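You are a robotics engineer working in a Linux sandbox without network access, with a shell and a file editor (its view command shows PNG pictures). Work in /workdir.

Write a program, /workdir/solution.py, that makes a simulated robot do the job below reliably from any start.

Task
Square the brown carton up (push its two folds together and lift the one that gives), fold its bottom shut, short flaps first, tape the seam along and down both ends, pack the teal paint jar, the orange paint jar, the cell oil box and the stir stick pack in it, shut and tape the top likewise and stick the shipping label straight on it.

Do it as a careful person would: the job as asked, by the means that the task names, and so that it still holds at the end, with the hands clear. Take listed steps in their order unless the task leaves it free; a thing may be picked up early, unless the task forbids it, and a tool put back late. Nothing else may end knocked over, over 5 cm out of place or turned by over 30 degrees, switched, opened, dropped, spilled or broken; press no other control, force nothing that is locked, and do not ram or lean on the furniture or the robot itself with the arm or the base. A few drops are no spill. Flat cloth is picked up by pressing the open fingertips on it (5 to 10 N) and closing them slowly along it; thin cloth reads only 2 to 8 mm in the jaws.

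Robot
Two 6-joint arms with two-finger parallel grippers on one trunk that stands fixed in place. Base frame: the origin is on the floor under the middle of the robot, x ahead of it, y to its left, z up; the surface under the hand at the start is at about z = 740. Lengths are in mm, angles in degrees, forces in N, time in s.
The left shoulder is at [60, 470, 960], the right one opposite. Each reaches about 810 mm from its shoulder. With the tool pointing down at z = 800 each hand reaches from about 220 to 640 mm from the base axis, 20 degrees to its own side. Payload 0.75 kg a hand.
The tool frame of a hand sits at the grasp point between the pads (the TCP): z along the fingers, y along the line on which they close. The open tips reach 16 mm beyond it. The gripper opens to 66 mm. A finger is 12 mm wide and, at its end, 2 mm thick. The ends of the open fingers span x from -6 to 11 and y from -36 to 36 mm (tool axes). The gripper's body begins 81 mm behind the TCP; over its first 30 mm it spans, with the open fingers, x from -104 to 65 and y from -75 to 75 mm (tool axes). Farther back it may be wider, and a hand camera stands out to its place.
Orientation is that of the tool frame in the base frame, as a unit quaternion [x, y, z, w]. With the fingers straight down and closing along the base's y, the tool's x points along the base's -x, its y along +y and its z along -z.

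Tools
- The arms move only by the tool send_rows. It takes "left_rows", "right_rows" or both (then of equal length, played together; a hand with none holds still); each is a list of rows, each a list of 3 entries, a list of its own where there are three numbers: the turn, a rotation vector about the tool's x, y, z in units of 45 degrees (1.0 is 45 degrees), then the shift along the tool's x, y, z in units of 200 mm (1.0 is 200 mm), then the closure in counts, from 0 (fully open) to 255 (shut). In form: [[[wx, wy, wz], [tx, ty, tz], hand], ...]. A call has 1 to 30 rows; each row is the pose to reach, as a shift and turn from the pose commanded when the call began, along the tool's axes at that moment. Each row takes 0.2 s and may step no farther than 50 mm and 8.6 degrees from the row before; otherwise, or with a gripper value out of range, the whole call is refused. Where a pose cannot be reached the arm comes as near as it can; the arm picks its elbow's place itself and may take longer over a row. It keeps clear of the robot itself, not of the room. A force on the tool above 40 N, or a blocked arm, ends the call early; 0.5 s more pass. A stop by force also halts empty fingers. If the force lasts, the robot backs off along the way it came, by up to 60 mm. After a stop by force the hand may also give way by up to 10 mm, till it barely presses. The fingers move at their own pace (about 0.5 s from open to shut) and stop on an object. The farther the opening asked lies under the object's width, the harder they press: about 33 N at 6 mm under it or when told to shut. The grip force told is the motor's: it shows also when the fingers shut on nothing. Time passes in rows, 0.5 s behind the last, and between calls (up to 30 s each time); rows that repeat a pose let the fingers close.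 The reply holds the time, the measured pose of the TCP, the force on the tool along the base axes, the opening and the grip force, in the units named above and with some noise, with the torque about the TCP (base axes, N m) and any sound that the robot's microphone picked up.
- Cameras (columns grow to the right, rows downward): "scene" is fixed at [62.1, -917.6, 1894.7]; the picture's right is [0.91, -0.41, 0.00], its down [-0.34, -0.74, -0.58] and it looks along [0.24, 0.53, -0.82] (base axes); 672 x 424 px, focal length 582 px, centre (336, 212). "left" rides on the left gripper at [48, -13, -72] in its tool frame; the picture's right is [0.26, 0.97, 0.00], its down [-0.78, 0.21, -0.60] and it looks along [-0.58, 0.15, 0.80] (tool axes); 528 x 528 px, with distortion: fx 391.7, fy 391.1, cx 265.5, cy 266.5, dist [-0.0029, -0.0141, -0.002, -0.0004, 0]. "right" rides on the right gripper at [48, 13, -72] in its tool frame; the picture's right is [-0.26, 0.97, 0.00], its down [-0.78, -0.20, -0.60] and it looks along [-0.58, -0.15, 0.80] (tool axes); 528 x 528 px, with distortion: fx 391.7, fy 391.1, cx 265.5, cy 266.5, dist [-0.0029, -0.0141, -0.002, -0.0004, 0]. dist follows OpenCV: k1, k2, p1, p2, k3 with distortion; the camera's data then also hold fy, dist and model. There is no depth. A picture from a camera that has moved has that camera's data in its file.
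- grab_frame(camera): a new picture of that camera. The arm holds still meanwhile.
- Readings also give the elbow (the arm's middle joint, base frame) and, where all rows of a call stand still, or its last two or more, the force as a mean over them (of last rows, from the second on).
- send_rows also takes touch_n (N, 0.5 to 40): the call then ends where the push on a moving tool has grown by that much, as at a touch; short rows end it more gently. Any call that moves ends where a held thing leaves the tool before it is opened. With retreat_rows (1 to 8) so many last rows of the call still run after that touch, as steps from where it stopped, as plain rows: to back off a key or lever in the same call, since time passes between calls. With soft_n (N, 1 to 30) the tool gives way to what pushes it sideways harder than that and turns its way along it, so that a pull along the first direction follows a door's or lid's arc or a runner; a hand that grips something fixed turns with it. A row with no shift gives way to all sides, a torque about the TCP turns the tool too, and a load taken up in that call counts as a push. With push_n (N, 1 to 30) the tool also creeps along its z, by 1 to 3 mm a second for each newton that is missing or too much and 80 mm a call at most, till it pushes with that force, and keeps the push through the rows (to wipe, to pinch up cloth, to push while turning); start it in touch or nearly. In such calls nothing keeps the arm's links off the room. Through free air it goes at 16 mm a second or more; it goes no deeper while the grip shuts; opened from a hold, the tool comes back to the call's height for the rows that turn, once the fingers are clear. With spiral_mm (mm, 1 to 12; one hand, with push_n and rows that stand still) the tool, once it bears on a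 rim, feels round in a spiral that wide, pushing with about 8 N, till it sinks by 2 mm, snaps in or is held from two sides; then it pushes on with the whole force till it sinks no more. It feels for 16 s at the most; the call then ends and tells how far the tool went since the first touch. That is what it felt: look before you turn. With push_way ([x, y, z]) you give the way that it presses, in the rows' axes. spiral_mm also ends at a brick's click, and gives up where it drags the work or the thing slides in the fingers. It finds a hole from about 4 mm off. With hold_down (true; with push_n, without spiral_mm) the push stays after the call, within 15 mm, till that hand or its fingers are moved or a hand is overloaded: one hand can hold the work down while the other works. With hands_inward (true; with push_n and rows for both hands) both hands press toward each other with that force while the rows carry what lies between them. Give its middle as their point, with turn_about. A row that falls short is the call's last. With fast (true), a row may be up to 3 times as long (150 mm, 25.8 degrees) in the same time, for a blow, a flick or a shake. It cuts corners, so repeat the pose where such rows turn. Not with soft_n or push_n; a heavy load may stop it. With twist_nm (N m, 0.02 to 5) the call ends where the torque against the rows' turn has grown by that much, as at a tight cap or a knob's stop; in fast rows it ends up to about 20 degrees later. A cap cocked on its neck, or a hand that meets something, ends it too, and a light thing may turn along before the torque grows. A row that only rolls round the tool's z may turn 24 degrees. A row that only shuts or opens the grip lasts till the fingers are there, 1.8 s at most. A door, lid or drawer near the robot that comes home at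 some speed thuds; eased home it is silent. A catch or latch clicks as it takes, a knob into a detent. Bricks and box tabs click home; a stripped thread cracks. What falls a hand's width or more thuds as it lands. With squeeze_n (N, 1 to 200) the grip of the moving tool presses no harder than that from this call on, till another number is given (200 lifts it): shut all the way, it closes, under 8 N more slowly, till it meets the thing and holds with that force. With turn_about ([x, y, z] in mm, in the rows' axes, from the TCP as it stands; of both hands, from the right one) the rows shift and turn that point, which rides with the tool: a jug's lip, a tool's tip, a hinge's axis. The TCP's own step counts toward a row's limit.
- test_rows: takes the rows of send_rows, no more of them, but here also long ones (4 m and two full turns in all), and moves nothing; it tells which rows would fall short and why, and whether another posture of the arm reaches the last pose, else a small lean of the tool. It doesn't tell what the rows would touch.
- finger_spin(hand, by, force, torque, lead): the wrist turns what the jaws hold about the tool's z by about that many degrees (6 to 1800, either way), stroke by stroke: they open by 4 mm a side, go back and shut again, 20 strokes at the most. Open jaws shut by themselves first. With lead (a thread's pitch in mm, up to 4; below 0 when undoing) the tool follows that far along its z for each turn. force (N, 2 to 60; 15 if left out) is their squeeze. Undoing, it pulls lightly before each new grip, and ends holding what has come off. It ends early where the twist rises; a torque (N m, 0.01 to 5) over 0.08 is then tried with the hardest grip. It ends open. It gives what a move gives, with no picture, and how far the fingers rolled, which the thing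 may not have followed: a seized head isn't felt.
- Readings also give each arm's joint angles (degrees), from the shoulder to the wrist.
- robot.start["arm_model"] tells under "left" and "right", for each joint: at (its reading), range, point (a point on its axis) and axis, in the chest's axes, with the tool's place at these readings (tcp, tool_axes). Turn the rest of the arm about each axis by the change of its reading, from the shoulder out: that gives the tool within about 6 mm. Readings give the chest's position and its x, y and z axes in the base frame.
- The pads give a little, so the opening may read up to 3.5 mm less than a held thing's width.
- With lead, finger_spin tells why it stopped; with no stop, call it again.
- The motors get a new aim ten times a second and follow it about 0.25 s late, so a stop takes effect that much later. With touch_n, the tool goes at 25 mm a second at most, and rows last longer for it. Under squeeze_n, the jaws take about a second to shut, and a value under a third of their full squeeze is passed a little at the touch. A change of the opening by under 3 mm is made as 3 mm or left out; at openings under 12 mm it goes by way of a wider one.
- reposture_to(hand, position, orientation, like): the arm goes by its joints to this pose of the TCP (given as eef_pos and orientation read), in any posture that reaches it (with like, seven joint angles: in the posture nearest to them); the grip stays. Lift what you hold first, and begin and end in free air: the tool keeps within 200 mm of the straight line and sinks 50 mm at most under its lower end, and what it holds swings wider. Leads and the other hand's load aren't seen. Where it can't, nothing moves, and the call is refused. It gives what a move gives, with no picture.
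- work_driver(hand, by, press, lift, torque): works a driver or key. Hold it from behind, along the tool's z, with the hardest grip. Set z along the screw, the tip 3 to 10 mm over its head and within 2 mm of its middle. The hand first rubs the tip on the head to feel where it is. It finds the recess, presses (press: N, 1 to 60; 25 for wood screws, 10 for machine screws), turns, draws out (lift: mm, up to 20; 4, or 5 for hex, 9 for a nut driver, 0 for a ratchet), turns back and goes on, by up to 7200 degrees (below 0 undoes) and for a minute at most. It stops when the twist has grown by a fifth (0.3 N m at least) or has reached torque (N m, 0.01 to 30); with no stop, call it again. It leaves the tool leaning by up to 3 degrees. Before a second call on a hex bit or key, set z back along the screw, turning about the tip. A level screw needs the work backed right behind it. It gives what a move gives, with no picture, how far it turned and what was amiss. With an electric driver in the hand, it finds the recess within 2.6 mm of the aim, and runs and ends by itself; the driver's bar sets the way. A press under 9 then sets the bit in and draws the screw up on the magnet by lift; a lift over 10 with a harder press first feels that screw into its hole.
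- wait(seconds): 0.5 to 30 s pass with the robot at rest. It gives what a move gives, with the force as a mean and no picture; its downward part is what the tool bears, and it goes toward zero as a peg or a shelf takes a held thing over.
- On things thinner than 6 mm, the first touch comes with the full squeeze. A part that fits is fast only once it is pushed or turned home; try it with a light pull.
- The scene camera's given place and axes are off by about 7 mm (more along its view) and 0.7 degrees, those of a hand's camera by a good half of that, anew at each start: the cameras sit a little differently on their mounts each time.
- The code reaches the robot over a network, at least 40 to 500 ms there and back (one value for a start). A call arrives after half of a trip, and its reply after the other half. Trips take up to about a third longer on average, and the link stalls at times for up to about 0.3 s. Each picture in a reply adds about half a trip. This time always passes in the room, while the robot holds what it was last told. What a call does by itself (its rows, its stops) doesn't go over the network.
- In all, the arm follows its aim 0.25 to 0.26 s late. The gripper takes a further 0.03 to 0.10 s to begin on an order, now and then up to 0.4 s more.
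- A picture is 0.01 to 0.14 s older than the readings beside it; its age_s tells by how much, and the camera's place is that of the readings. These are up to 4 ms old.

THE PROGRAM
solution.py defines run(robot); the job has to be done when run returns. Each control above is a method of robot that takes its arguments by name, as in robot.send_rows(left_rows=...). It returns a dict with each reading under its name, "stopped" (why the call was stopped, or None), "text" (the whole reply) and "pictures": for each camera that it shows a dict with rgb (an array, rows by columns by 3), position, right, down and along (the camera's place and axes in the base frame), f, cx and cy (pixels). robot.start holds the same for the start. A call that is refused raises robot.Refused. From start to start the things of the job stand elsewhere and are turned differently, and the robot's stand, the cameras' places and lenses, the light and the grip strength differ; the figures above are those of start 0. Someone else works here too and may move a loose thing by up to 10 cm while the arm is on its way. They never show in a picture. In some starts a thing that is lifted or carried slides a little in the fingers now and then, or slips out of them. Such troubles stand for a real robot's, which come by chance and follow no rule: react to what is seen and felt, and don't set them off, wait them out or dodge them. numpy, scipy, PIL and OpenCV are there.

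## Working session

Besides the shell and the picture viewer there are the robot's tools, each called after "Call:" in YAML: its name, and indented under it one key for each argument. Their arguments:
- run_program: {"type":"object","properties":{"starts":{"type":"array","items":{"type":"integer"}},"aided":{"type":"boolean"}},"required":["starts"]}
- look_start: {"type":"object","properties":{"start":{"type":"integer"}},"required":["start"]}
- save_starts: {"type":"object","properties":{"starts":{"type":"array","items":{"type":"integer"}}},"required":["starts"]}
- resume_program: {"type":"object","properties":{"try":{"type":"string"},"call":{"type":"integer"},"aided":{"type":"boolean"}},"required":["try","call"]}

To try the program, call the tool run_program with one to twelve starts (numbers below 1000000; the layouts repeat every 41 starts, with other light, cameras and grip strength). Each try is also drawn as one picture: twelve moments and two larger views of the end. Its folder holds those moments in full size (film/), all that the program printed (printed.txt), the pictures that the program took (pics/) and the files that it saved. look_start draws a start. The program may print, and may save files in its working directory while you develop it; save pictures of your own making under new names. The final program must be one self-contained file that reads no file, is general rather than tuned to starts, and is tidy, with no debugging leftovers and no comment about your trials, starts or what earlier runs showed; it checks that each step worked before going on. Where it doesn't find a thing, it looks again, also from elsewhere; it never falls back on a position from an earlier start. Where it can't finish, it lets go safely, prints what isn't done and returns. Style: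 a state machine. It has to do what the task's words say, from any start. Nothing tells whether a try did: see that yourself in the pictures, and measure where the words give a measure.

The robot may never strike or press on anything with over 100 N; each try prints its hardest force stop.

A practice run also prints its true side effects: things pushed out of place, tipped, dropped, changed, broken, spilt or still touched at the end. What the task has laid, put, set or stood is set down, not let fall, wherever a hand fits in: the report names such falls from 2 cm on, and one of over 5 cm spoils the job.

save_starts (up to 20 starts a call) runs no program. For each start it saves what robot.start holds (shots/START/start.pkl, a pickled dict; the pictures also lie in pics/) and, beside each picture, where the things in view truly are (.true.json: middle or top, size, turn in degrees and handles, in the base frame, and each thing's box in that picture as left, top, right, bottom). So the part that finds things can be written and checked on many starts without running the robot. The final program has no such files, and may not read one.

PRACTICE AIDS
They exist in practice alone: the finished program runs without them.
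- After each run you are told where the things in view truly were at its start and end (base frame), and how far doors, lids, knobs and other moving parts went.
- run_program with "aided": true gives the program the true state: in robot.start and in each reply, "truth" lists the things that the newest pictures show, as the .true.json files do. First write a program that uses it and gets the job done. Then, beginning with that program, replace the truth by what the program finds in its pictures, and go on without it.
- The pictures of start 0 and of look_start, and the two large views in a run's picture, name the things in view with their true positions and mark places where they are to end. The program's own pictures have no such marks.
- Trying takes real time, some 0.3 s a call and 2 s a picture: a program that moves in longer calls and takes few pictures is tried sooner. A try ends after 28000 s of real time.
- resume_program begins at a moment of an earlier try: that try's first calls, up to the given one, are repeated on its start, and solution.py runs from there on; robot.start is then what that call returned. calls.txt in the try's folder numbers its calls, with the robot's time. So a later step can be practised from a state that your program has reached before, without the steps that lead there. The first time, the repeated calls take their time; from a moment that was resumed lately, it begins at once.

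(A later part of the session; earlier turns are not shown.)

```bash
cd /workdir && cat src/50_model.py src/65_job.py src/70_erect.py
```

```text
# ---------------------------------------------------------------- the carton

LONG, SHORT, WALL, FLAP, CARD = 210.0, 150.0, 101.0, 75.0, 3.5
HALF_LONG, HALF_SHORT = LONG / 2 + CARD, SHORT / 2 + CARD
SEAM = 150          # the seam's azimuth in which the gun can run along it
NEAR, FAR = RIGHT, LEFT = -1, 1


class Box:
    """The standing carton. s runs along its seam toward the robot's left, n
    across it away from the robot, and h up from the top of its shut flaps."""

    def __init__(self, x, y, seam, top):
        self.seam, self.top = seam, top
        self.centre = vec(x, y, top)
        self.along, self.across = heading(self.seam), heading(self.seam - 90)

    def at(self, s, n, h):
        return self.centre + s * self.along + n * self.across + h * UP

    def aim(self, off_seam, dip, roll=0):
        return aim(self.seam + off_seam, dip, roll)

    def on_short(self, end, angle, radius, n=0.0):
        """A point just outside the short flap that is folded by an angle."""
        inward = radius * sin(angle) - 5 * cos(angle)
        return self.at(end * (LONG / 2 + 2 - inward), n,
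                       radius * cos(angle) + 4 * sin(angle) - 5)

    def on_long(self, side, angle, radius, s=0.0):
        inward = radius * sin(angle) - 5 * cos(angle)
        return self.at(s, side * (SHORT / 2 + 2 - inward),
                       radius * cos(angle) + 2 * sin(angle) - 2)


ON_FLAPS, ON_BOTTOM = TABLE + 178.8, TABLE + 106.5      # heights of its top


# A good's size is its length, its width in the jaws and its height. Its place
# in the carton (s, n, height over the table) is clear of the short flaps' way,
# and facing and dip tell how the hand fits in there.
Good = namedtuple("Good", "name colour size round place facing dip")
GOODS = (
    Good("teal paint jar", TEAL, (54, 54, 42), True, (-17, 41, 10), -90, 68),
    Good("orange paint jar", ORANGE, (54, 54, 42), True, (-17, -25, 10), 90, 68),
    Good("cell oil box", PURPLE, (75, 40, 36), False, (43, 22, 7), -90, 67),
    Good("stir stick pack", YELLOW, (105, 40, 26), False, (-8, 7, 49), -90, 80))


def cuboid(length, width, low, high):
    return np.array(list(product((-length / 2, length / 2),
                                 (-width / 2, width / 2), (low, high))))


def drum(diameter, low, high):
    return np.array([diameter / 2 * heading(angle) + z * UP
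                     for angle in range(0, 360, 15) for z in (low, high)])


def good_shape(good, foot):
    length, width, height = good.size
    parts = ([drum(50, 0, 31), drum(width, 31, height)] if good.round
             else [cuboid(length, width, 0, height)])
    return Shape(good.colour, lambda: [part + foot * UP for part in parts])


def lying_tube(skew):
    rise = SHORT * vec(cos(skew), 0, sin(skew))
    return [np.vstack([base, base + rise]) - (SHORT / 2, 0, 0)
            for base in (cuboid(LONG + 3 + 4 * sin(skew), WALL, 0, 6),
                         cuboid(LONG - 5 + 12 * sin(skew), WALL + 2 * FLAP, 0, 6))]


def box_shape(top, shorts_up):
    """The standing carton; its values are its skew and its long flaps' angles."""
    def flap(az, half, width, angle, hinge):
        plate = cuboid(CARD, width, 0, FLAP) @ rot_y(-angle).T
        return (plate + (half + CARD / 2, 0, top - TABLE - hinge)) @ rot_z(az).T

    def parts(skew, near, far):
        return [part + np.outer(part[:, 1], (sin(skew), cos(skew) - 1, 0))
                for part in [cuboid(2 * HALF_LONG, 2 * HALF_SHORT, 1, top - TABLE - 5),
                             flap(90, SHORT / 2, LONG, near, 3),
                             flap(-90, SHORT / 2, LONG, far, 3)]
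                + [flap(az, LONG / 2, SHORT - 4, 0, 7)
                   for az in (0, 180) if shorts_up]]

    return Shape(BROWN, parts)


FLAT = Shape(BROWN, lambda: lying_tube(2))
LYING = Shape(BROWN, lying_tube)
BOARD = Shape(BROWN, lambda: [cuboid(200, 190, 0, 8)])
LABEL = Shape(WHITE, lambda: [cuboid(114, 76, 74.5, 75)])
GUN = Shape(RED, lambda: [cuboid(128, 18, 23, 51) + (3, 0, 0),
                          drum(72, 62, 63) + (126, 27, 0)])


# ---------------------------------------------------------------- the job

OVERVIEW = {"left": (48, 70), "right": (-18, 18, 48)}


class Job:
    """What is known of the work, and the moves that all steps share."""

    def __init__(self, robot):
        self.rig = Rig(robot)
        self.left, self.right = self.rig.arms
        self.heaps = []
        self.spot = vec(370, -120, TABLE)
        self.box = None
        self.goods = {}

    def swing(self, arm, posture):
        for stop in route(arm, posture, self.heaps):
            self.rig.swing(**{arm.name: stop})

    def enter(self, arm, *options, enough=15):
        """Swing to the start of the best of some lists of poses; return it."""
        poses, posture = choose(arm, options, enough)
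        self.swing(arm, posture)
        return poses

    def park(self, *arms):
        for arm in arms:
            self.swing(arm, PARK)

    def watch(self, arm, point, distance, *all_axes):
        """Take a picture with the point a little above the fingertips."""
        def facing(axes):
            camera = Pose(np.zeros(3), axes).then(arm.mount)
            sight = camera.R @ unit((0, -.22, 1))
            return [Pose(point - distance * sight - camera.p, axes)]

        self.enter(arm, *map(facing, all_axes))
        return self.rig.look(arm)

    def survey(self, *arms):
        """Pictures of the table from high up, and from the scene camera."""
        views = []
        for arm in arms:
            arm.grip = OPEN
            for waist in OVERVIEW[arm.name]:
                self.swing(arm, vec(waist, -17, 90, 0, 106, 0))
                views.append(self.rig.look(arm))
            self.park(arm)
        return views + [self.rig.look()]

    def stands(self, box):
        self.box = box
        self.heaps = [(box.at(0, 0, FLAP), 135)]
        return box


# ---------------------------------------------------------------- erecting

Flat = namedtuple("Flat", "centre along deep")
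HANGING = Box(350, -205, 95, ON_FLAPS + 55)


def open_carton(job):
    """Push the two folds together and lift the right one, which gives."""
    rig, left, right = job.rig, job.left, job.right
    flat = see_flat(job)
    u, yaw = flat.along, azimuth(flat.along)
    fixed = flat.centre - 180 * u + 2.5 * UP
    giving = flat.centre + 180 * u + 8.5 * UP
    left.grip = right.grip = SHUT

    def approach(fold, out, axes):
        return [tips_at(fold + 10 * out + up * UP, axes) for up in (100, 0)]

    radial = azimuth(fixed - left.shoulder)
    blocking = job.enter(left, *[
        approach(fixed, -u, axes) + [tips_at(fixed + 70 * u + 150 * UP,
                                             turn(-28 * flat.deep) @ axes)]
        for dip in (62, 52, 44) for az in (yaw, (yaw + radial) / 2, radial)
        for axes in [aim(az, dip, -90)]])
    pushing = job.enter(right, *[
        approach(giving, u, axes) + [tips_at(giving - 150 * u + 140 * UP, axes)]
        for roll in (0, 180) for dip in (88, 78)
        for axes in [turn(24 * flat.deep) @ aim(yaw + 90, dip, roll)]])

    def press(pose, force, **options):
        rig.move(left.target, pose, push={left: force * u, right: -force * u},
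                 **options)
        return norm(left.tips - right.tips)

    def gives(left_up, right_up):
        """The tips must bear at the height of the creases to get a lever."""
        ready = blocking[1].raised(left_up), pushing[1].raised(right_up)
        rig.move(*ready, mm=25)
        rig.settle(left, right, within=1, tries=2)
        touching = ready[1].shifted(-13 * u)
        rig.move(ready[0].shifted(13 * u), touching, mm=6, relax=False)
        span = press(touching, 9)
        for force, lift in ((14, 10), (18, 22), (22, 36), (25, 48), (27, 62)):
            if press(touching.raised(lift), force) < span - 5.5:
                return force * (right.tips[2] > TABLE + 25)
        press(touching, 9)
        return 0

    force = gives(0, 0) or gives(1.5, -2) or gives(-1.5, 1.5) or gives(0, -5)
    require(force, "the fold did not give")
    touching = pushing[1]
    hinge = left.tips + (LONG + 2) * u + UP
    holding = left.target
    below = 2

    def corners(angle, tilt):
        """Both tips at the folds, the tube opened and rolled by two angles."""
        low = hinge + (LONG + 2) * (sin(tilt) * UP - cos(tilt) * u) - UP
        high = (hinge + (SHORT * cos(angle - tilt) + 3) * u
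                + (SHORT * sin(angle - tilt) - below) * UP)
        return (tips_at(low, turn(-.6 * tilt * flat.deep) @ holding.R),
                tips_at(high, touching.R))

    for angle, share in ((32, .45), (46, .3), (60, .25), (72, .25)):
        press(corners(angle, 0)[1], share * force, mm=12)
        out, up = (right.tips - hinge) @ np.c_[u, UP]
        if angle > 40:
            below = 2 + np.clip(np.sqrt(SHORT ** 2 - (out - 3) ** 2) - up, 0, 20)
    for angle, tilt, force in ((80, 7, 7), (92, 18, 7), (106, 29, 7),
                               (120, 38, 7), (134, 47, 8),
                               (115, 33, 5), (95, 15, 2), (80, 2, 0)):
        rig.move(*corners(angle, tilt), mm=12,
                 push={left: force * u, right: -force * u})
    back = right.target.shifted(65 * u)
    rig.move(holding.backed(15), back, mm=15)
    rig.move(blocking[0], back.raised(50))


def stand_carton(job):
    """Take the lying tube by its upper near flap and hang it bottom up."""
    rig, left, right = job.rig, job.left, job.right
    flat, skew = see_lying(job)
    job.heaps = [(flat.centre + 140 * UP, 200)]
    job.park(left)
    edge = (flat.centre + (SHORT * cos(skew) - 75) * flat.along
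            - (WALL / 2 + FLAP) * flat.deep + (SHORT * sin(skew) + 5) * UP)
    yaw = azimuth(flat.deep)
    hang = HANGING.at(0, 84, 58)

    def way(roll):
        axes = aim(yaw, 32, roll)
        bite = Pose(edge + 30 * flat.deep + 8 * UP, axes)
        return [Pose(edge - 20 * flat.deep + 150 * UP, axes),
                Pose(edge - 20 * flat.deep + 35 * UP, axes), bite,
                bite.raised(125), Pose(hang + vec(-100, 0, 20), aim(5, 45, roll)),
                Pose(hang + vec(-50, 0, 25), aim(5, 70, roll)),
                Pose(hang, aim(5, 96, roll))]

    right.grip = OPEN
    poses = job.enter(right, way(-90), way(90))
    rig.go(right, poses[1:3], mm=12)
    right.grip = SHUT
    rig.go(right, poses[2].raised(25), mm=8)
    rig.go(right, poses[3], mm=15)
    rig.go(right, poses[4:], mm=15, deg=4)


def set_down(job, box):
    """Stand the carton that hangs from its far flap on a place; let it settle
    in the fingers and take a new hold."""
    rig, right = job.rig, job.right
    axes = min((box.aim(-90, 90, roll) for roll in (-90, 90)),
               key=lambda axes: norm(rotvec(axes.T @ right.target.R)))
    down = tips_at(box.at(0, 77, FLAP - 29), axes)
    rig.go(right, [down.raised(15), down], mm=15)
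    rig.grip(right, closure(14))
    rig.reach(right, down.raised(-21))
    rig.grip(right, SHUT)
    job.stands(box)
```

```bash
cd /workdir && cat src/72_flaps.py src/74_tape.py src/76_pack.py src/78_label.py
```

```text
def push_left_short(job, held):
    """Fold the left short flap while the right hand holds a long flap. The
    open jaws, close to the side that is held, keep the tube square."""
    rig, left, box = job.rig, job.left, job.box

    def way(roll):
        def stroke(angles, radius, n):
            return [tips_at(box.on_short(LEFT, angle, radius, n),
                            box.aim(180, 32 + angle / 11, roll))
                    for angle in angles]

        return (stroke([-55], 85, 40 * held)
                + stroke((-20, -4, 10, 23, 36, 49, 60), 58, 40 * held)
                + stroke([5], 58, 40 * held)
                + stroke((5, 35, 55, 75, 93, 110, 70), 43, 0)
                + [stroke([70], 43, 0)[0].backed(80)])

    left.grip = closure(36)
    poses = job.enter(left, way(180), way(0))
    rig.reach(left, poses[1])
    rig.track(left=poses[2:8], limit=22)
    rig.go(left, poses[8:10], mm=20)
    rig.track(left=poses[10:-2], limit=22)
    rig.go(left, poses[-2:], mm=20)


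def hand_over(job, held):
    """The left hand takes the near flap; the right one lets its flap go."""
    rig, left, right, box = job.rig, job.left, job.right, job.box
    vice = job.enter(left, *[
        [pose.backed(70), pose] for roll in (180, 0)
        for pose in [tips_at(box.at(77, -77, 42), box.aim(180, 27, roll))]])
    rig.settle(left)
    rig.go(left, vice[1], mm=14)
    rig.grip(left, SHUT)
    rig.grip(right, closure(30))
    rig.go(right, Pose(right.target.p + 72 * UP - 8 * held * box.across,
                       turn(8 * box.along) @ right.target.R))


def inside(box, end, inset, h, n=14, lean=0):
    """The pose with the fingertips so far from an end wall, between the long
    flaps, and leaning toward that wall."""
    return tips_at(box.at(end * (LONG / 2 - inset), n, h),
                   turn(lean * end * box.across) @ box.aim(-90, 80))


def push_right_short(job):
    rig, left, right, box = job.rig, job.left, job.right, job.box

    def stroke(angles, n):
        return [tips_at(box.on_short(RIGHT, angle, 58, n), box.aim(-90, 80))
                for angle in angles]

    right.grip = SHUT
    job.enter(right, [inside(box, RIGHT, -35, 100, -50),
                      inside(box, RIGHT, -30, 50, -50),
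                      inside(box, LEFT, 12, -45, lean=14)])
    rig.reach(right, inside(box, RIGHT, -28, 52, -50))
    rig.track([left.target], stroke((-5, 15, 33, 50, 60), -50))
    rig.go(right, stroke([5], -50) + stroke([5], 14), mm=20)
    rig.track([left.target], stroke((35, 55, 75), 14))


def crease(job, end):
    """Press a short flap deep into the carton, so that it stays flat."""
    rig, right, box = job.rig, job.right, job.box
    rig.go(right, inside(box, end, 36, 0), mm=15)
    rig.track(right=[inside(box, end, inset, h, lean=14) for inset, h in (
        (34, -17), (28, -29), (20, -37), (13, -41), (7, -42), (1, -42))],
        limit=17)
    rig.go(right, [inside(box, end, 36, -25), inside(box, end, 55, 55)], mm=20)


def fold_shorts(job, held):
    """Fold both short flaps; a long flap is in the right hand at first."""
    push_left_short(job, held)
    hand_over(job, held)
    push_right_short(job)
    crease(job, RIGHT)
    job.rig.go(job.right, inside(job.box, LEFT, 36, 55))
    crease(job, LEFT)
    job.rig.go(job.right, inside(job.box, RIGHT, 80, 100))


def take_flap(job, side):
    rig, right, box = job.rig, job.right, job.box
    right.grip = closure(40)
    pinch = job.enter(right, *[
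        [tips_at(box.at(0, 77 * side, FLAP + up), box.aim(-90, 90, roll))
         for up in (20, -50)] for roll in (90, -90)])
    rig.settle(right)
    rig.go(right, pinch[1], mm=15)
    rig.grip(right, SHUT)


def leave_vice(job):
    rig, left = job.rig, job.left
    rig.grip(left, closure(30))
    rig.go(left, [left.target.backed(55), left.target.backed(75).raised(50)])


def carry(job, box, lift):
    """Move the carton to a place by the flap in the right hand, and let go."""
    rig, right, old = job.rig, job.right, job.box
    start = right.target.raised(lift)
    way = [start.turned(rot_z(share * (box.seam - old.seam)), old.centre)
           .shifted(share * (box.centre - old.centre))
           for share in np.linspace(0, 1, 5)]
    rig.go(right, way, mm=14, deg=5)
    rig.reach(right, way[-1].raised(-.85 * lift), mm=12)
    rig.grip(right, closure(30))
    rig.go(right, right.target.raised(75))
    job.stands(box)


def fold_longs(job):
    """Fold both long flaps, one with each hand."""
    rig, left, right, box = job.rig, job.left, job.right, job.box

    def stroke(side, axes):
        poses = [tips_at(box.on_long(side, angle, radius, 10), axes)
                 for angle, radius in ((-28, 54), (-8, 53), (8, 51), (24, 48),
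                                       (40, 45), (56, 44), (72, 45), (86, 47),
                                       (98, 47))]
        return ([poses[0].shifted(12 * side * box.across + 65 * UP)] + poses
                + [poses[4].raised(15), poses[4].raised(70)])

    left.grip = right.grip = SHUT
    near = job.enter(right, *[stroke(NEAR, box.aim(az, 50, roll))
                              for az in (-60, -90) for roll in (0, 180)])
    far = job.enter(left, *[stroke(FAR, box.aim(az, dip, roll))
                            for az, dip in ((150, 45), (150, 35), (160, 30))
                            for roll in (0, 180)])
    rig.move(far[1], near[1], mm=20)
    rig.settle(left, right)
    rig.track(far[2:7], near[2:7], limit=24)
    rig.move(far[7], near[7], mm=6)
    rig.track(far[8:-2], near[8:-2], limit=24)
    rig.move(far[-2:], near[-2:], mm=15)


# ---------------------------------------------------------------- taping

ROLLER = vec(236, -35, 0)       # in the gun's axes, from its handle's middle
BITE = vec(40, 0, -4)
GRIP = Pose(vec(39, 0, -6), aim(0, 37, 180))    # once the gun has drooped
GUN_OUTLINE = [(x, y, z) for z in (-29, 29) for x, y in (
    (248, -35), (236, -47), (189, 25), (173, 64), (134, 80), (95, 64))]

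# The roller's way: s, h, the handle's slope, how far the gun yields in the
# grip, the lean of the surface's normal toward the left end, and the force.
NEAR_END = ((-120, -66, 93, 1, -90, 1), (-119, -62, 93, 6.5, -90, 6),
            (-119, -44, 93, 6.5, -90, 6), (-119, -26, 93, 6.5, -90, 6),
            (-119, -10, 93, 6.5, -90, 6), (-121, -8, 92, 1, -90, 0),
            (-120, 8, 87, 1, -90, 0), (-110, 16, 80, 1, 0, 0),
            (-100, 11, 74, 1, 0, 6), (-82, 10, 70, 1, 0, 9),
            (-55, 10, 66, 2, 0, 9))
ALONG = ((-25, 10, 66, 2, 0, 9), (10, 10, 65, 2, 0, 9), (45, 10, 63, 2, 0, 9),
         (75, 10, 60, 2, 0, 8), (101, 10, 57, 2, 0, 7))
FAR_END = ((104, 13, 55, 0, 0, 0), (121, 10, 51, 0, 0, 0),
           (124, -12, 45, 0, 0, 0), (119, -14, 42, -2, 90, 1),
           (119, -14, 41, -5.5, 90, 6), (119, -30, 41, -5.5, 90, 6),
           (119, -48, 41, -5.5, 90, 6), (119, -70, 41, -5.5, 90, 6))
CUT = ((119, -70, 52, -5.5, 90, 5), (122, -70, 60, -5.5, 90, 5),
       (125, -70, 68, -5.5, 90, 5))


def take_gun(job):
    rig, right = job.rig, job.right
    gun = see_gun(job)
    right.grip = OPEN
    poses = job.enter(right, *[
        [bite.raised(110), bite.raised(22), bite]
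        for off in (0, 5, -5, 10, -10)
        for bite in [gun.then(Pose(BITE, aim(off, 55, 180)))]], enough=5)
    job.gun_home = right.goal, poses[2]
    rig.reach(right, poses[1], mm=20)
    rig.track(right=[poses[2].raised(8), poses[2]])
    rig.grip(right, SHUT)
    right.carry(4.3, GRIP.local(vec(115, 10, 0)), GRIP.local(vec(*GUN_OUTLINE)))
    right.pusher = GRIP.local(ROLLER)
    rig.go(right, poses[0], mm=12)


def return_gun(job):
    rig, right = job.rig, job.right
    above, bite = job.gun_home
    job.swing(right, above)
    rig.go(right, bite.raised(55), mm=15)
    right.carry()
    rig.go(right, bite, mm=8)
    rig.grip(right, OPEN)
    rig.go(right, bite.raised(110), mm=20)


def rolling(box, s, h, slope, lag=0):
    """The hand's pose that has the roller over the seam and the handle rising
    ahead by a slope, when the gun yields in the grip by the angle lag."""
    def axes(angle):
        down = -cos(angle) * box.along - sin(angle) * UP
        return np.c_[down, np.cross(down, box.across), -box.across]

    return Pose(box.at(s, 0, h) - axes(slope) @ (ROLLER - GRIP.p),
                axes(slope + lag) @ GRIP.R)


def roll_along(job, way):
    rig, right, box = job.rig, job.right, job.box
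    for s, h, slope, lag, lean, force in way:
        normal = sin(lean) * box.along + cos(lean) * UP
        rig.play(rig.plan(None, rolling(box, s, h, slope, lag), 6, 2.5),
                 push={right: -force * normal})
        rig.learn(right, .35)


def hold_seam(job):
    """Press both long flaps down with the open jaws of the left hand.

    Returns the way on which that hand can later make room for the gun.
    """
    rig, left, box = job.rig, job.left, job.box
    left.grip = OPEN
    poses = job.enter(left, *[
        [tips_at(box.at(62, n, h), box.aim(180, dip)) for n, h in (
            (0, 85), (0, 55), (0, 42), (0, 30), (0, 18), (0, 9), (0, 4),
            (0, 34), (75, 39))]
        + [tips_at(box.at(15, 54, h), box.aim(115, 49, roll)) for h in (30, -1)]
        for dip in (42, 34) for roll in (-90, 90)])
    rig.settle(left)
    rig.track(left=poses[1:7])
    rig.move(poses[6], push={left: -20 * UP}, relax=False)
    return poses[7:]


def hold_beside(job, way):
    """Move the left hand off the seam and press on the far flap."""
    rig, left = job.rig, job.left
    rig.go(left, way[0], mm=8)
    left.grip = SHUT
    rig.reach(left, way[1:3], mm=15)
    rig.go(left, way[3], mm=8, relax=False)
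    rig.move(way[3], push={left: -15 * UP}, relax=False)


def lay_tape(job):
    """Run the gun up the right end, along the seam and down the left end."""
    rig, left, right, box = job.rig, job.left, job.right, job.box
    aside = hold_seam(job)
    job.enter(right, [rolling(box, -165, 10, 90)]
              + [rolling(box, *key[:4]) for key in NEAR_END + ALONG + FAR_END])
    rig.reach(right, [rolling(box, -150, -40, 93), rolling(box, -136, -64, 93)],
              mm=12)
    roll_along(job, NEAR_END)
    hold_beside(job, aside)
    roll_along(job, ALONG + FAR_END)
    rig.heard.clear()
    for key in CUT:
        if "snap" not in "".join(rig.heard):
            roll_along(job, [key])
    rig.go(right, [rolling(box, 150, -60, 60), rolling(box, 150, 70, 65),
                   rolling(box, -60, 70, 65)], mm=15)
    rig.go(left, left.target.raised(60))




# ---------------------------------------------------------------- packing

def turn_over(job, place):
    """Carry the carton to a place between the fingertips of both hands, which
    press on its end walls, and roll it over there."""
    rig, left, right, box = job.rig, job.left, job.right, job.box
    depth, gap, seam = 69, 44, place.seam
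    steep, flat = 64, 11        # in between, the tips' corners do not grip
    start = box.at(0, 0, -depth)
    low, high, end = (vec(*place.centre[:2], z)
                      for z in (start[2], TABLE + 155, TABLE + depth))

    def hand(arm, twist, centre, seam, dip, roll=0, out=0):
        az = seam if arm is right else seam + 180
        middle = centre - (HALF_LONG - 1 + out) * heading(az)
        level = tips_at(middle, aim(az, 0, twist + arm.side * roll))
        return level.turned(aim(az, dip) @ aim(az, 0).T,
                            middle + (gap / 2 + 1) * UP)

    def course(sense):
        return ([(start + up * UP, box.seam, steep, 0, 16) for up in (70, 0)]
                + [(start + up * UP, box.seam, steep) for up in (0, 14)]
                + [((start + low) / 2 + 14 * UP, (box.seam + seam) / 2, steep),
                   (low + 10 * UP, seam, 55), (low, seam, 45), (low, seam, flat)]
                + [(high, seam, 0, sense * roll) for roll in (0, 60, 120, 180)]
                + [(end + up * UP, seam, flat, 180) for up in (12, -2)])

    def easiest(arm, sense):
        return max([(margin, twist) for twist in (90, -90)
                    for margin, _ in branches(arm, [
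                        hand(arm, twist, *key) for key in course(sense)])],
                   default=(-1, 90))

    rated = {sense: [easiest(arm, sense) for arm in rig.arms]
             for sense in (1, -1)}
    sense = max(rated, key=lambda sense: min(rated[sense]))
    keys = course(sense)

    def both(*keys):
        return [[hand(arm, twist, *key) for key in keys]
                for arm, (_, twist) in zip(rig.arms, rated[sense])]

    def squeeze(key, force=10, mm=12):
        inward = force * heading(key[1])
        rig.move(*both(key), relax=False, push={left: -inward, right: inward},
                 mm=mm, deg=5)
        require(norm(left.pose.p - right.pose.p)
                > norm(left.target.p - right.target.p) - 13,
                "the carton slipped from between the hands")

    left.grip = right.grip = closure(gap)
    job.heaps = [(box.centre, 120)]
    for arm, poses in zip(rig.arms, both(*keys)):
        job.enter(arm, poses)
    rig.move(*both(keys[1]), mm=20)
    rig.settle(left, right)
    squeeze(keys[2], force=3, mm=5)
    for key in keys[2:]:
        squeeze(key)
    rig.move(*both((end, seam, flat, 180, 8)), mm=5)
    rig.move(*both((end + 40 * UP, seam, 20, 180, 14),
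                   (end + 130 * UP, seam, 25, 180, 35)))
    job.stands(place)


def holding(good, foot, depth, axes):
    """The pose with the fingertips so deep below the top of a good."""
    middle = foot + (good.size[2] - depth / 2) * UP
    return tips_at(middle - depth / 2 * axes[:, 2] / axes[2, 2], axes)


def sides(good, thing):
    """The azimuths in which the fingers can point to take a good."""
    if good.round:
        return range(5, 360, 30)
    return azimuth(thing.R[:, 0]) + vec(0, 180)


def pick(job, arm, good, ways):
    """Take a good. ways(its pose) gives the options, each a list of poses
    from above the grasp on; the one that was chosen is returned."""
    rig = job.rig
    arm.grip = closure(good.size[1] + 18)
    thing = find_good(job, arm, good)
    for _ in range(4):
        poses = job.enter(arm, *ways(thing))[1:]
        rig.reach(arm, poses[0].raised(45), mm=20)
        seen = see_good(job, good, rig.look(arm), thing)
        if seen and norm(seen.p - thing.p) < 8:
            break
        thing = find_good(job, arm, good)
    else:
        raise Trouble(f"the {good.name} is not where it was seen")
    poses[0] = poses[0].shifted(seen.p - thing.p)
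    require(rig.track(**{arm.name: [poses[0].raised(up) for up in (28, 14, 0)]},
                      limit=20), f"the fingers met the {good.name}")
    rig.grip(arm, SHUT, squeeze_n=14)
    arm.carry(1, outline=[(x, 0, 45) for x in (-50, 50)])
    return poses


def bring(job, arm, good, way, mm=20):
    job.rig.go(arm, way, mm=mm)
    require(abs(arm.gap - good.size[1]) < 8, f"the {good.name} is not held")


def release(job, arm, good, place):
    rig = job.rig
    bring(job, arm, good, place.raised(22), mm=12)
    rig.settle(arm)
    rig.track(**{arm.name: [place.raised(10)]})
    rig.go(arm, place, mm=5, relax=False)
    arm.carry()
    rig.grip(arm, closure(good.size[1] + 9), squeeze_n=200)
    rig.go(arm, place.raised(30), mm=10, relax=False)


def pass_on(job, good):
    """The left hand sets a good down beside the carton."""
    left, box = job.left, job.box
    relay = box.at(208, 0, TABLE - box.top)

    def ways(thing):
        return [[grasp.raised(90), grasp, grasp.raised(55), put.raised(63), put]
                for dip in (80, 70, 90) for roll in (0, 180)
                for az in sides(good, thing)
                for grasp in [holding(good, thing.p, 20, aim(az, dip, roll))]
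                for put in [holding(good, relay, 20, box.aim(-90, dip, roll))]]

    poses = pick(job, left, good, ways)
    bring(job, left, good, poses[1], mm=12)
    bring(job, left, good, poses[2])
    release(job, left, good, poses[3])
    job.goods[good] = Pose(relay, rot_z(box.seam - 90))
    job.rig.go(left, poses[3].shifted(40 * box.along + 110 * UP))
    job.park(left)


def close_up(job, n):
    """Push the box that lies beside the jars up to them."""
    rig, right, box = job.rig, job.right, job.box
    axes = turn(23 * box.across) @ box.aim(-90, 66)
    poses = [tips_at(box.at(s, n, TABLE + height - box.top), axes)
             for s, height in ((62, 60), (78, 52), (78, 37), (66, 37), (56, 37))]
    right.grip = SHUT
    rig.reach(right, poses[:2], mm=10, deg=4)
    rig.track(right=poses[2:], gain=.5)
    rig.go(right, poses[3:0:-2], mm=10, relax=False)


def stow(job, good):
    """The right hand puts a good from beside the carton into it."""
    right, box = job.right, job.box
    s, n, height = good.place
    lean = turn(max(0, s / 4) * box.across)
    put = holding(good, box.at(s, n, TABLE + height - box.top), 14,
                  lean @ box.aim(good.facing, good.dip))
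    over = put.shifted((200 - height) * UP - s / 2 * box.along)

    def ways(thing):
        az = min(sides(good, thing),
                 key=lambda az: abs(wrap(az - box.seam + 90)))
        grasp = holding(good, thing.p, 14, aim(az, good.dip))
        lifted = grasp.raised(200)
        between = Pose((lifted.p + over.p) / 2,
                       box.aim(good.facing / 2 - 45, good.dip))
        return [[lifted, grasp, lifted, between, over, put.raised(50), put]]

    poses = pick(job, right, good, ways)
    bring(job, right, good, poses[0].raised(20), mm=8)
    bring(job, right, good, poses[1:4])
    bring(job, right, good, poses[4], mm=14)
    release(job, right, good, put)
    if s > 0:
        close_up(job, n)
    job.rig.go(right, over)
# ---------------------------------------------------------------- the label

LABEL_LINE = -34        # beside the seam, on the near flap


def label_way(box, off, roll):
    """The hand's way that lets the label's free end touch first and then lays
    the rest down taut. The fingers point off the label's length by an angle."""
    return [tips_at(box.at(s, LABEL_LINE, h), box.aim(180 + off, 20, roll))
            for s, h in ((26, 80), (26, 47), (33, 32), (38, 18), (41, 5))]


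def take_label(job):
    """Pinch the end that stands out from the feeder and peel the label off."""
    rig, left = job.rig, job.left
    label = see_label(job)
    along = label.R[:, 0]

    def way(off, roll):
        bite = tips_at(label.at((-41, 0, -1)),
                       aim(azimuth(along) + off, 20, roll))
        return [bite.shifted(up * UP - back * along) for back, up in (
            (40, 60), (35, 0), (0, 0), (10, 25), (30, 115))
        ] + label_way(job.box, off, roll)

    left.grip = closure(24)
    grips = [(off, roll) for off in (0, -15, -30, -45) for roll in (90, -90)]
    options = [way(*grip) for grip in grips]
    poses = job.enter(left, *options, enough=8)
    job.label_grip = grips[[o is poses for o in options].index(True)]
    rig.reach(left, poses[1])
    rig.go(left, poses[2], mm=8, relax=False)
    rig.grip(left, SHUT)
    rig.go(left, poses[3], mm=5)
    rig.go(left, poses[4], mm=10)


def lay_label(job):
    rig, left = job.rig, job.left
    poses = label_way(job.box, *job.label_grip)
    rig.reach(left, poses[0], mm=20)
    rig.go(left, poses[1:], mm=5, relax=False)


def rub_label(job):
    """Rub the label down; the left hand lets go once the far end is fast."""
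    rig, left, right, box = job.rig, job.left, job.right, job.box

    def at(s, h, roll):
        return tips_at(box.at(s, LABEL_LINE, h), box.aim(0, 64, roll))

    def rub(s):
        rig.go(right, tips_at(box.at(s, LABEL_LINE, 2), axes), mm=8,
               push={right: -9 * UP}, relax=False)

    right.grip = closure(52)
    poses = job.enter(right, *[
        [at(-48, 50, roll), at(-48, 8, roll), at(50, 2, roll)]
        for roll in (0, 180)])
    axes = poses[0].R
    rig.reach(right, poses[1], mm=15)
    rub(-48)
    rub(-15)
    rig.grip(left, closure(10))
    rig.go(left, [left.target.shifted(40 * box.along + 4 * UP),
                  left.target.shifted(90 * box.along + 60 * UP)], mm=8)
    job.park(left)
    rub(50)
    rig.go(right, right.target.raised(15))
    rig.grip(right, closure(16))
    rub(50)
    rub(-48)
    rig.go(right, poses[0])
```

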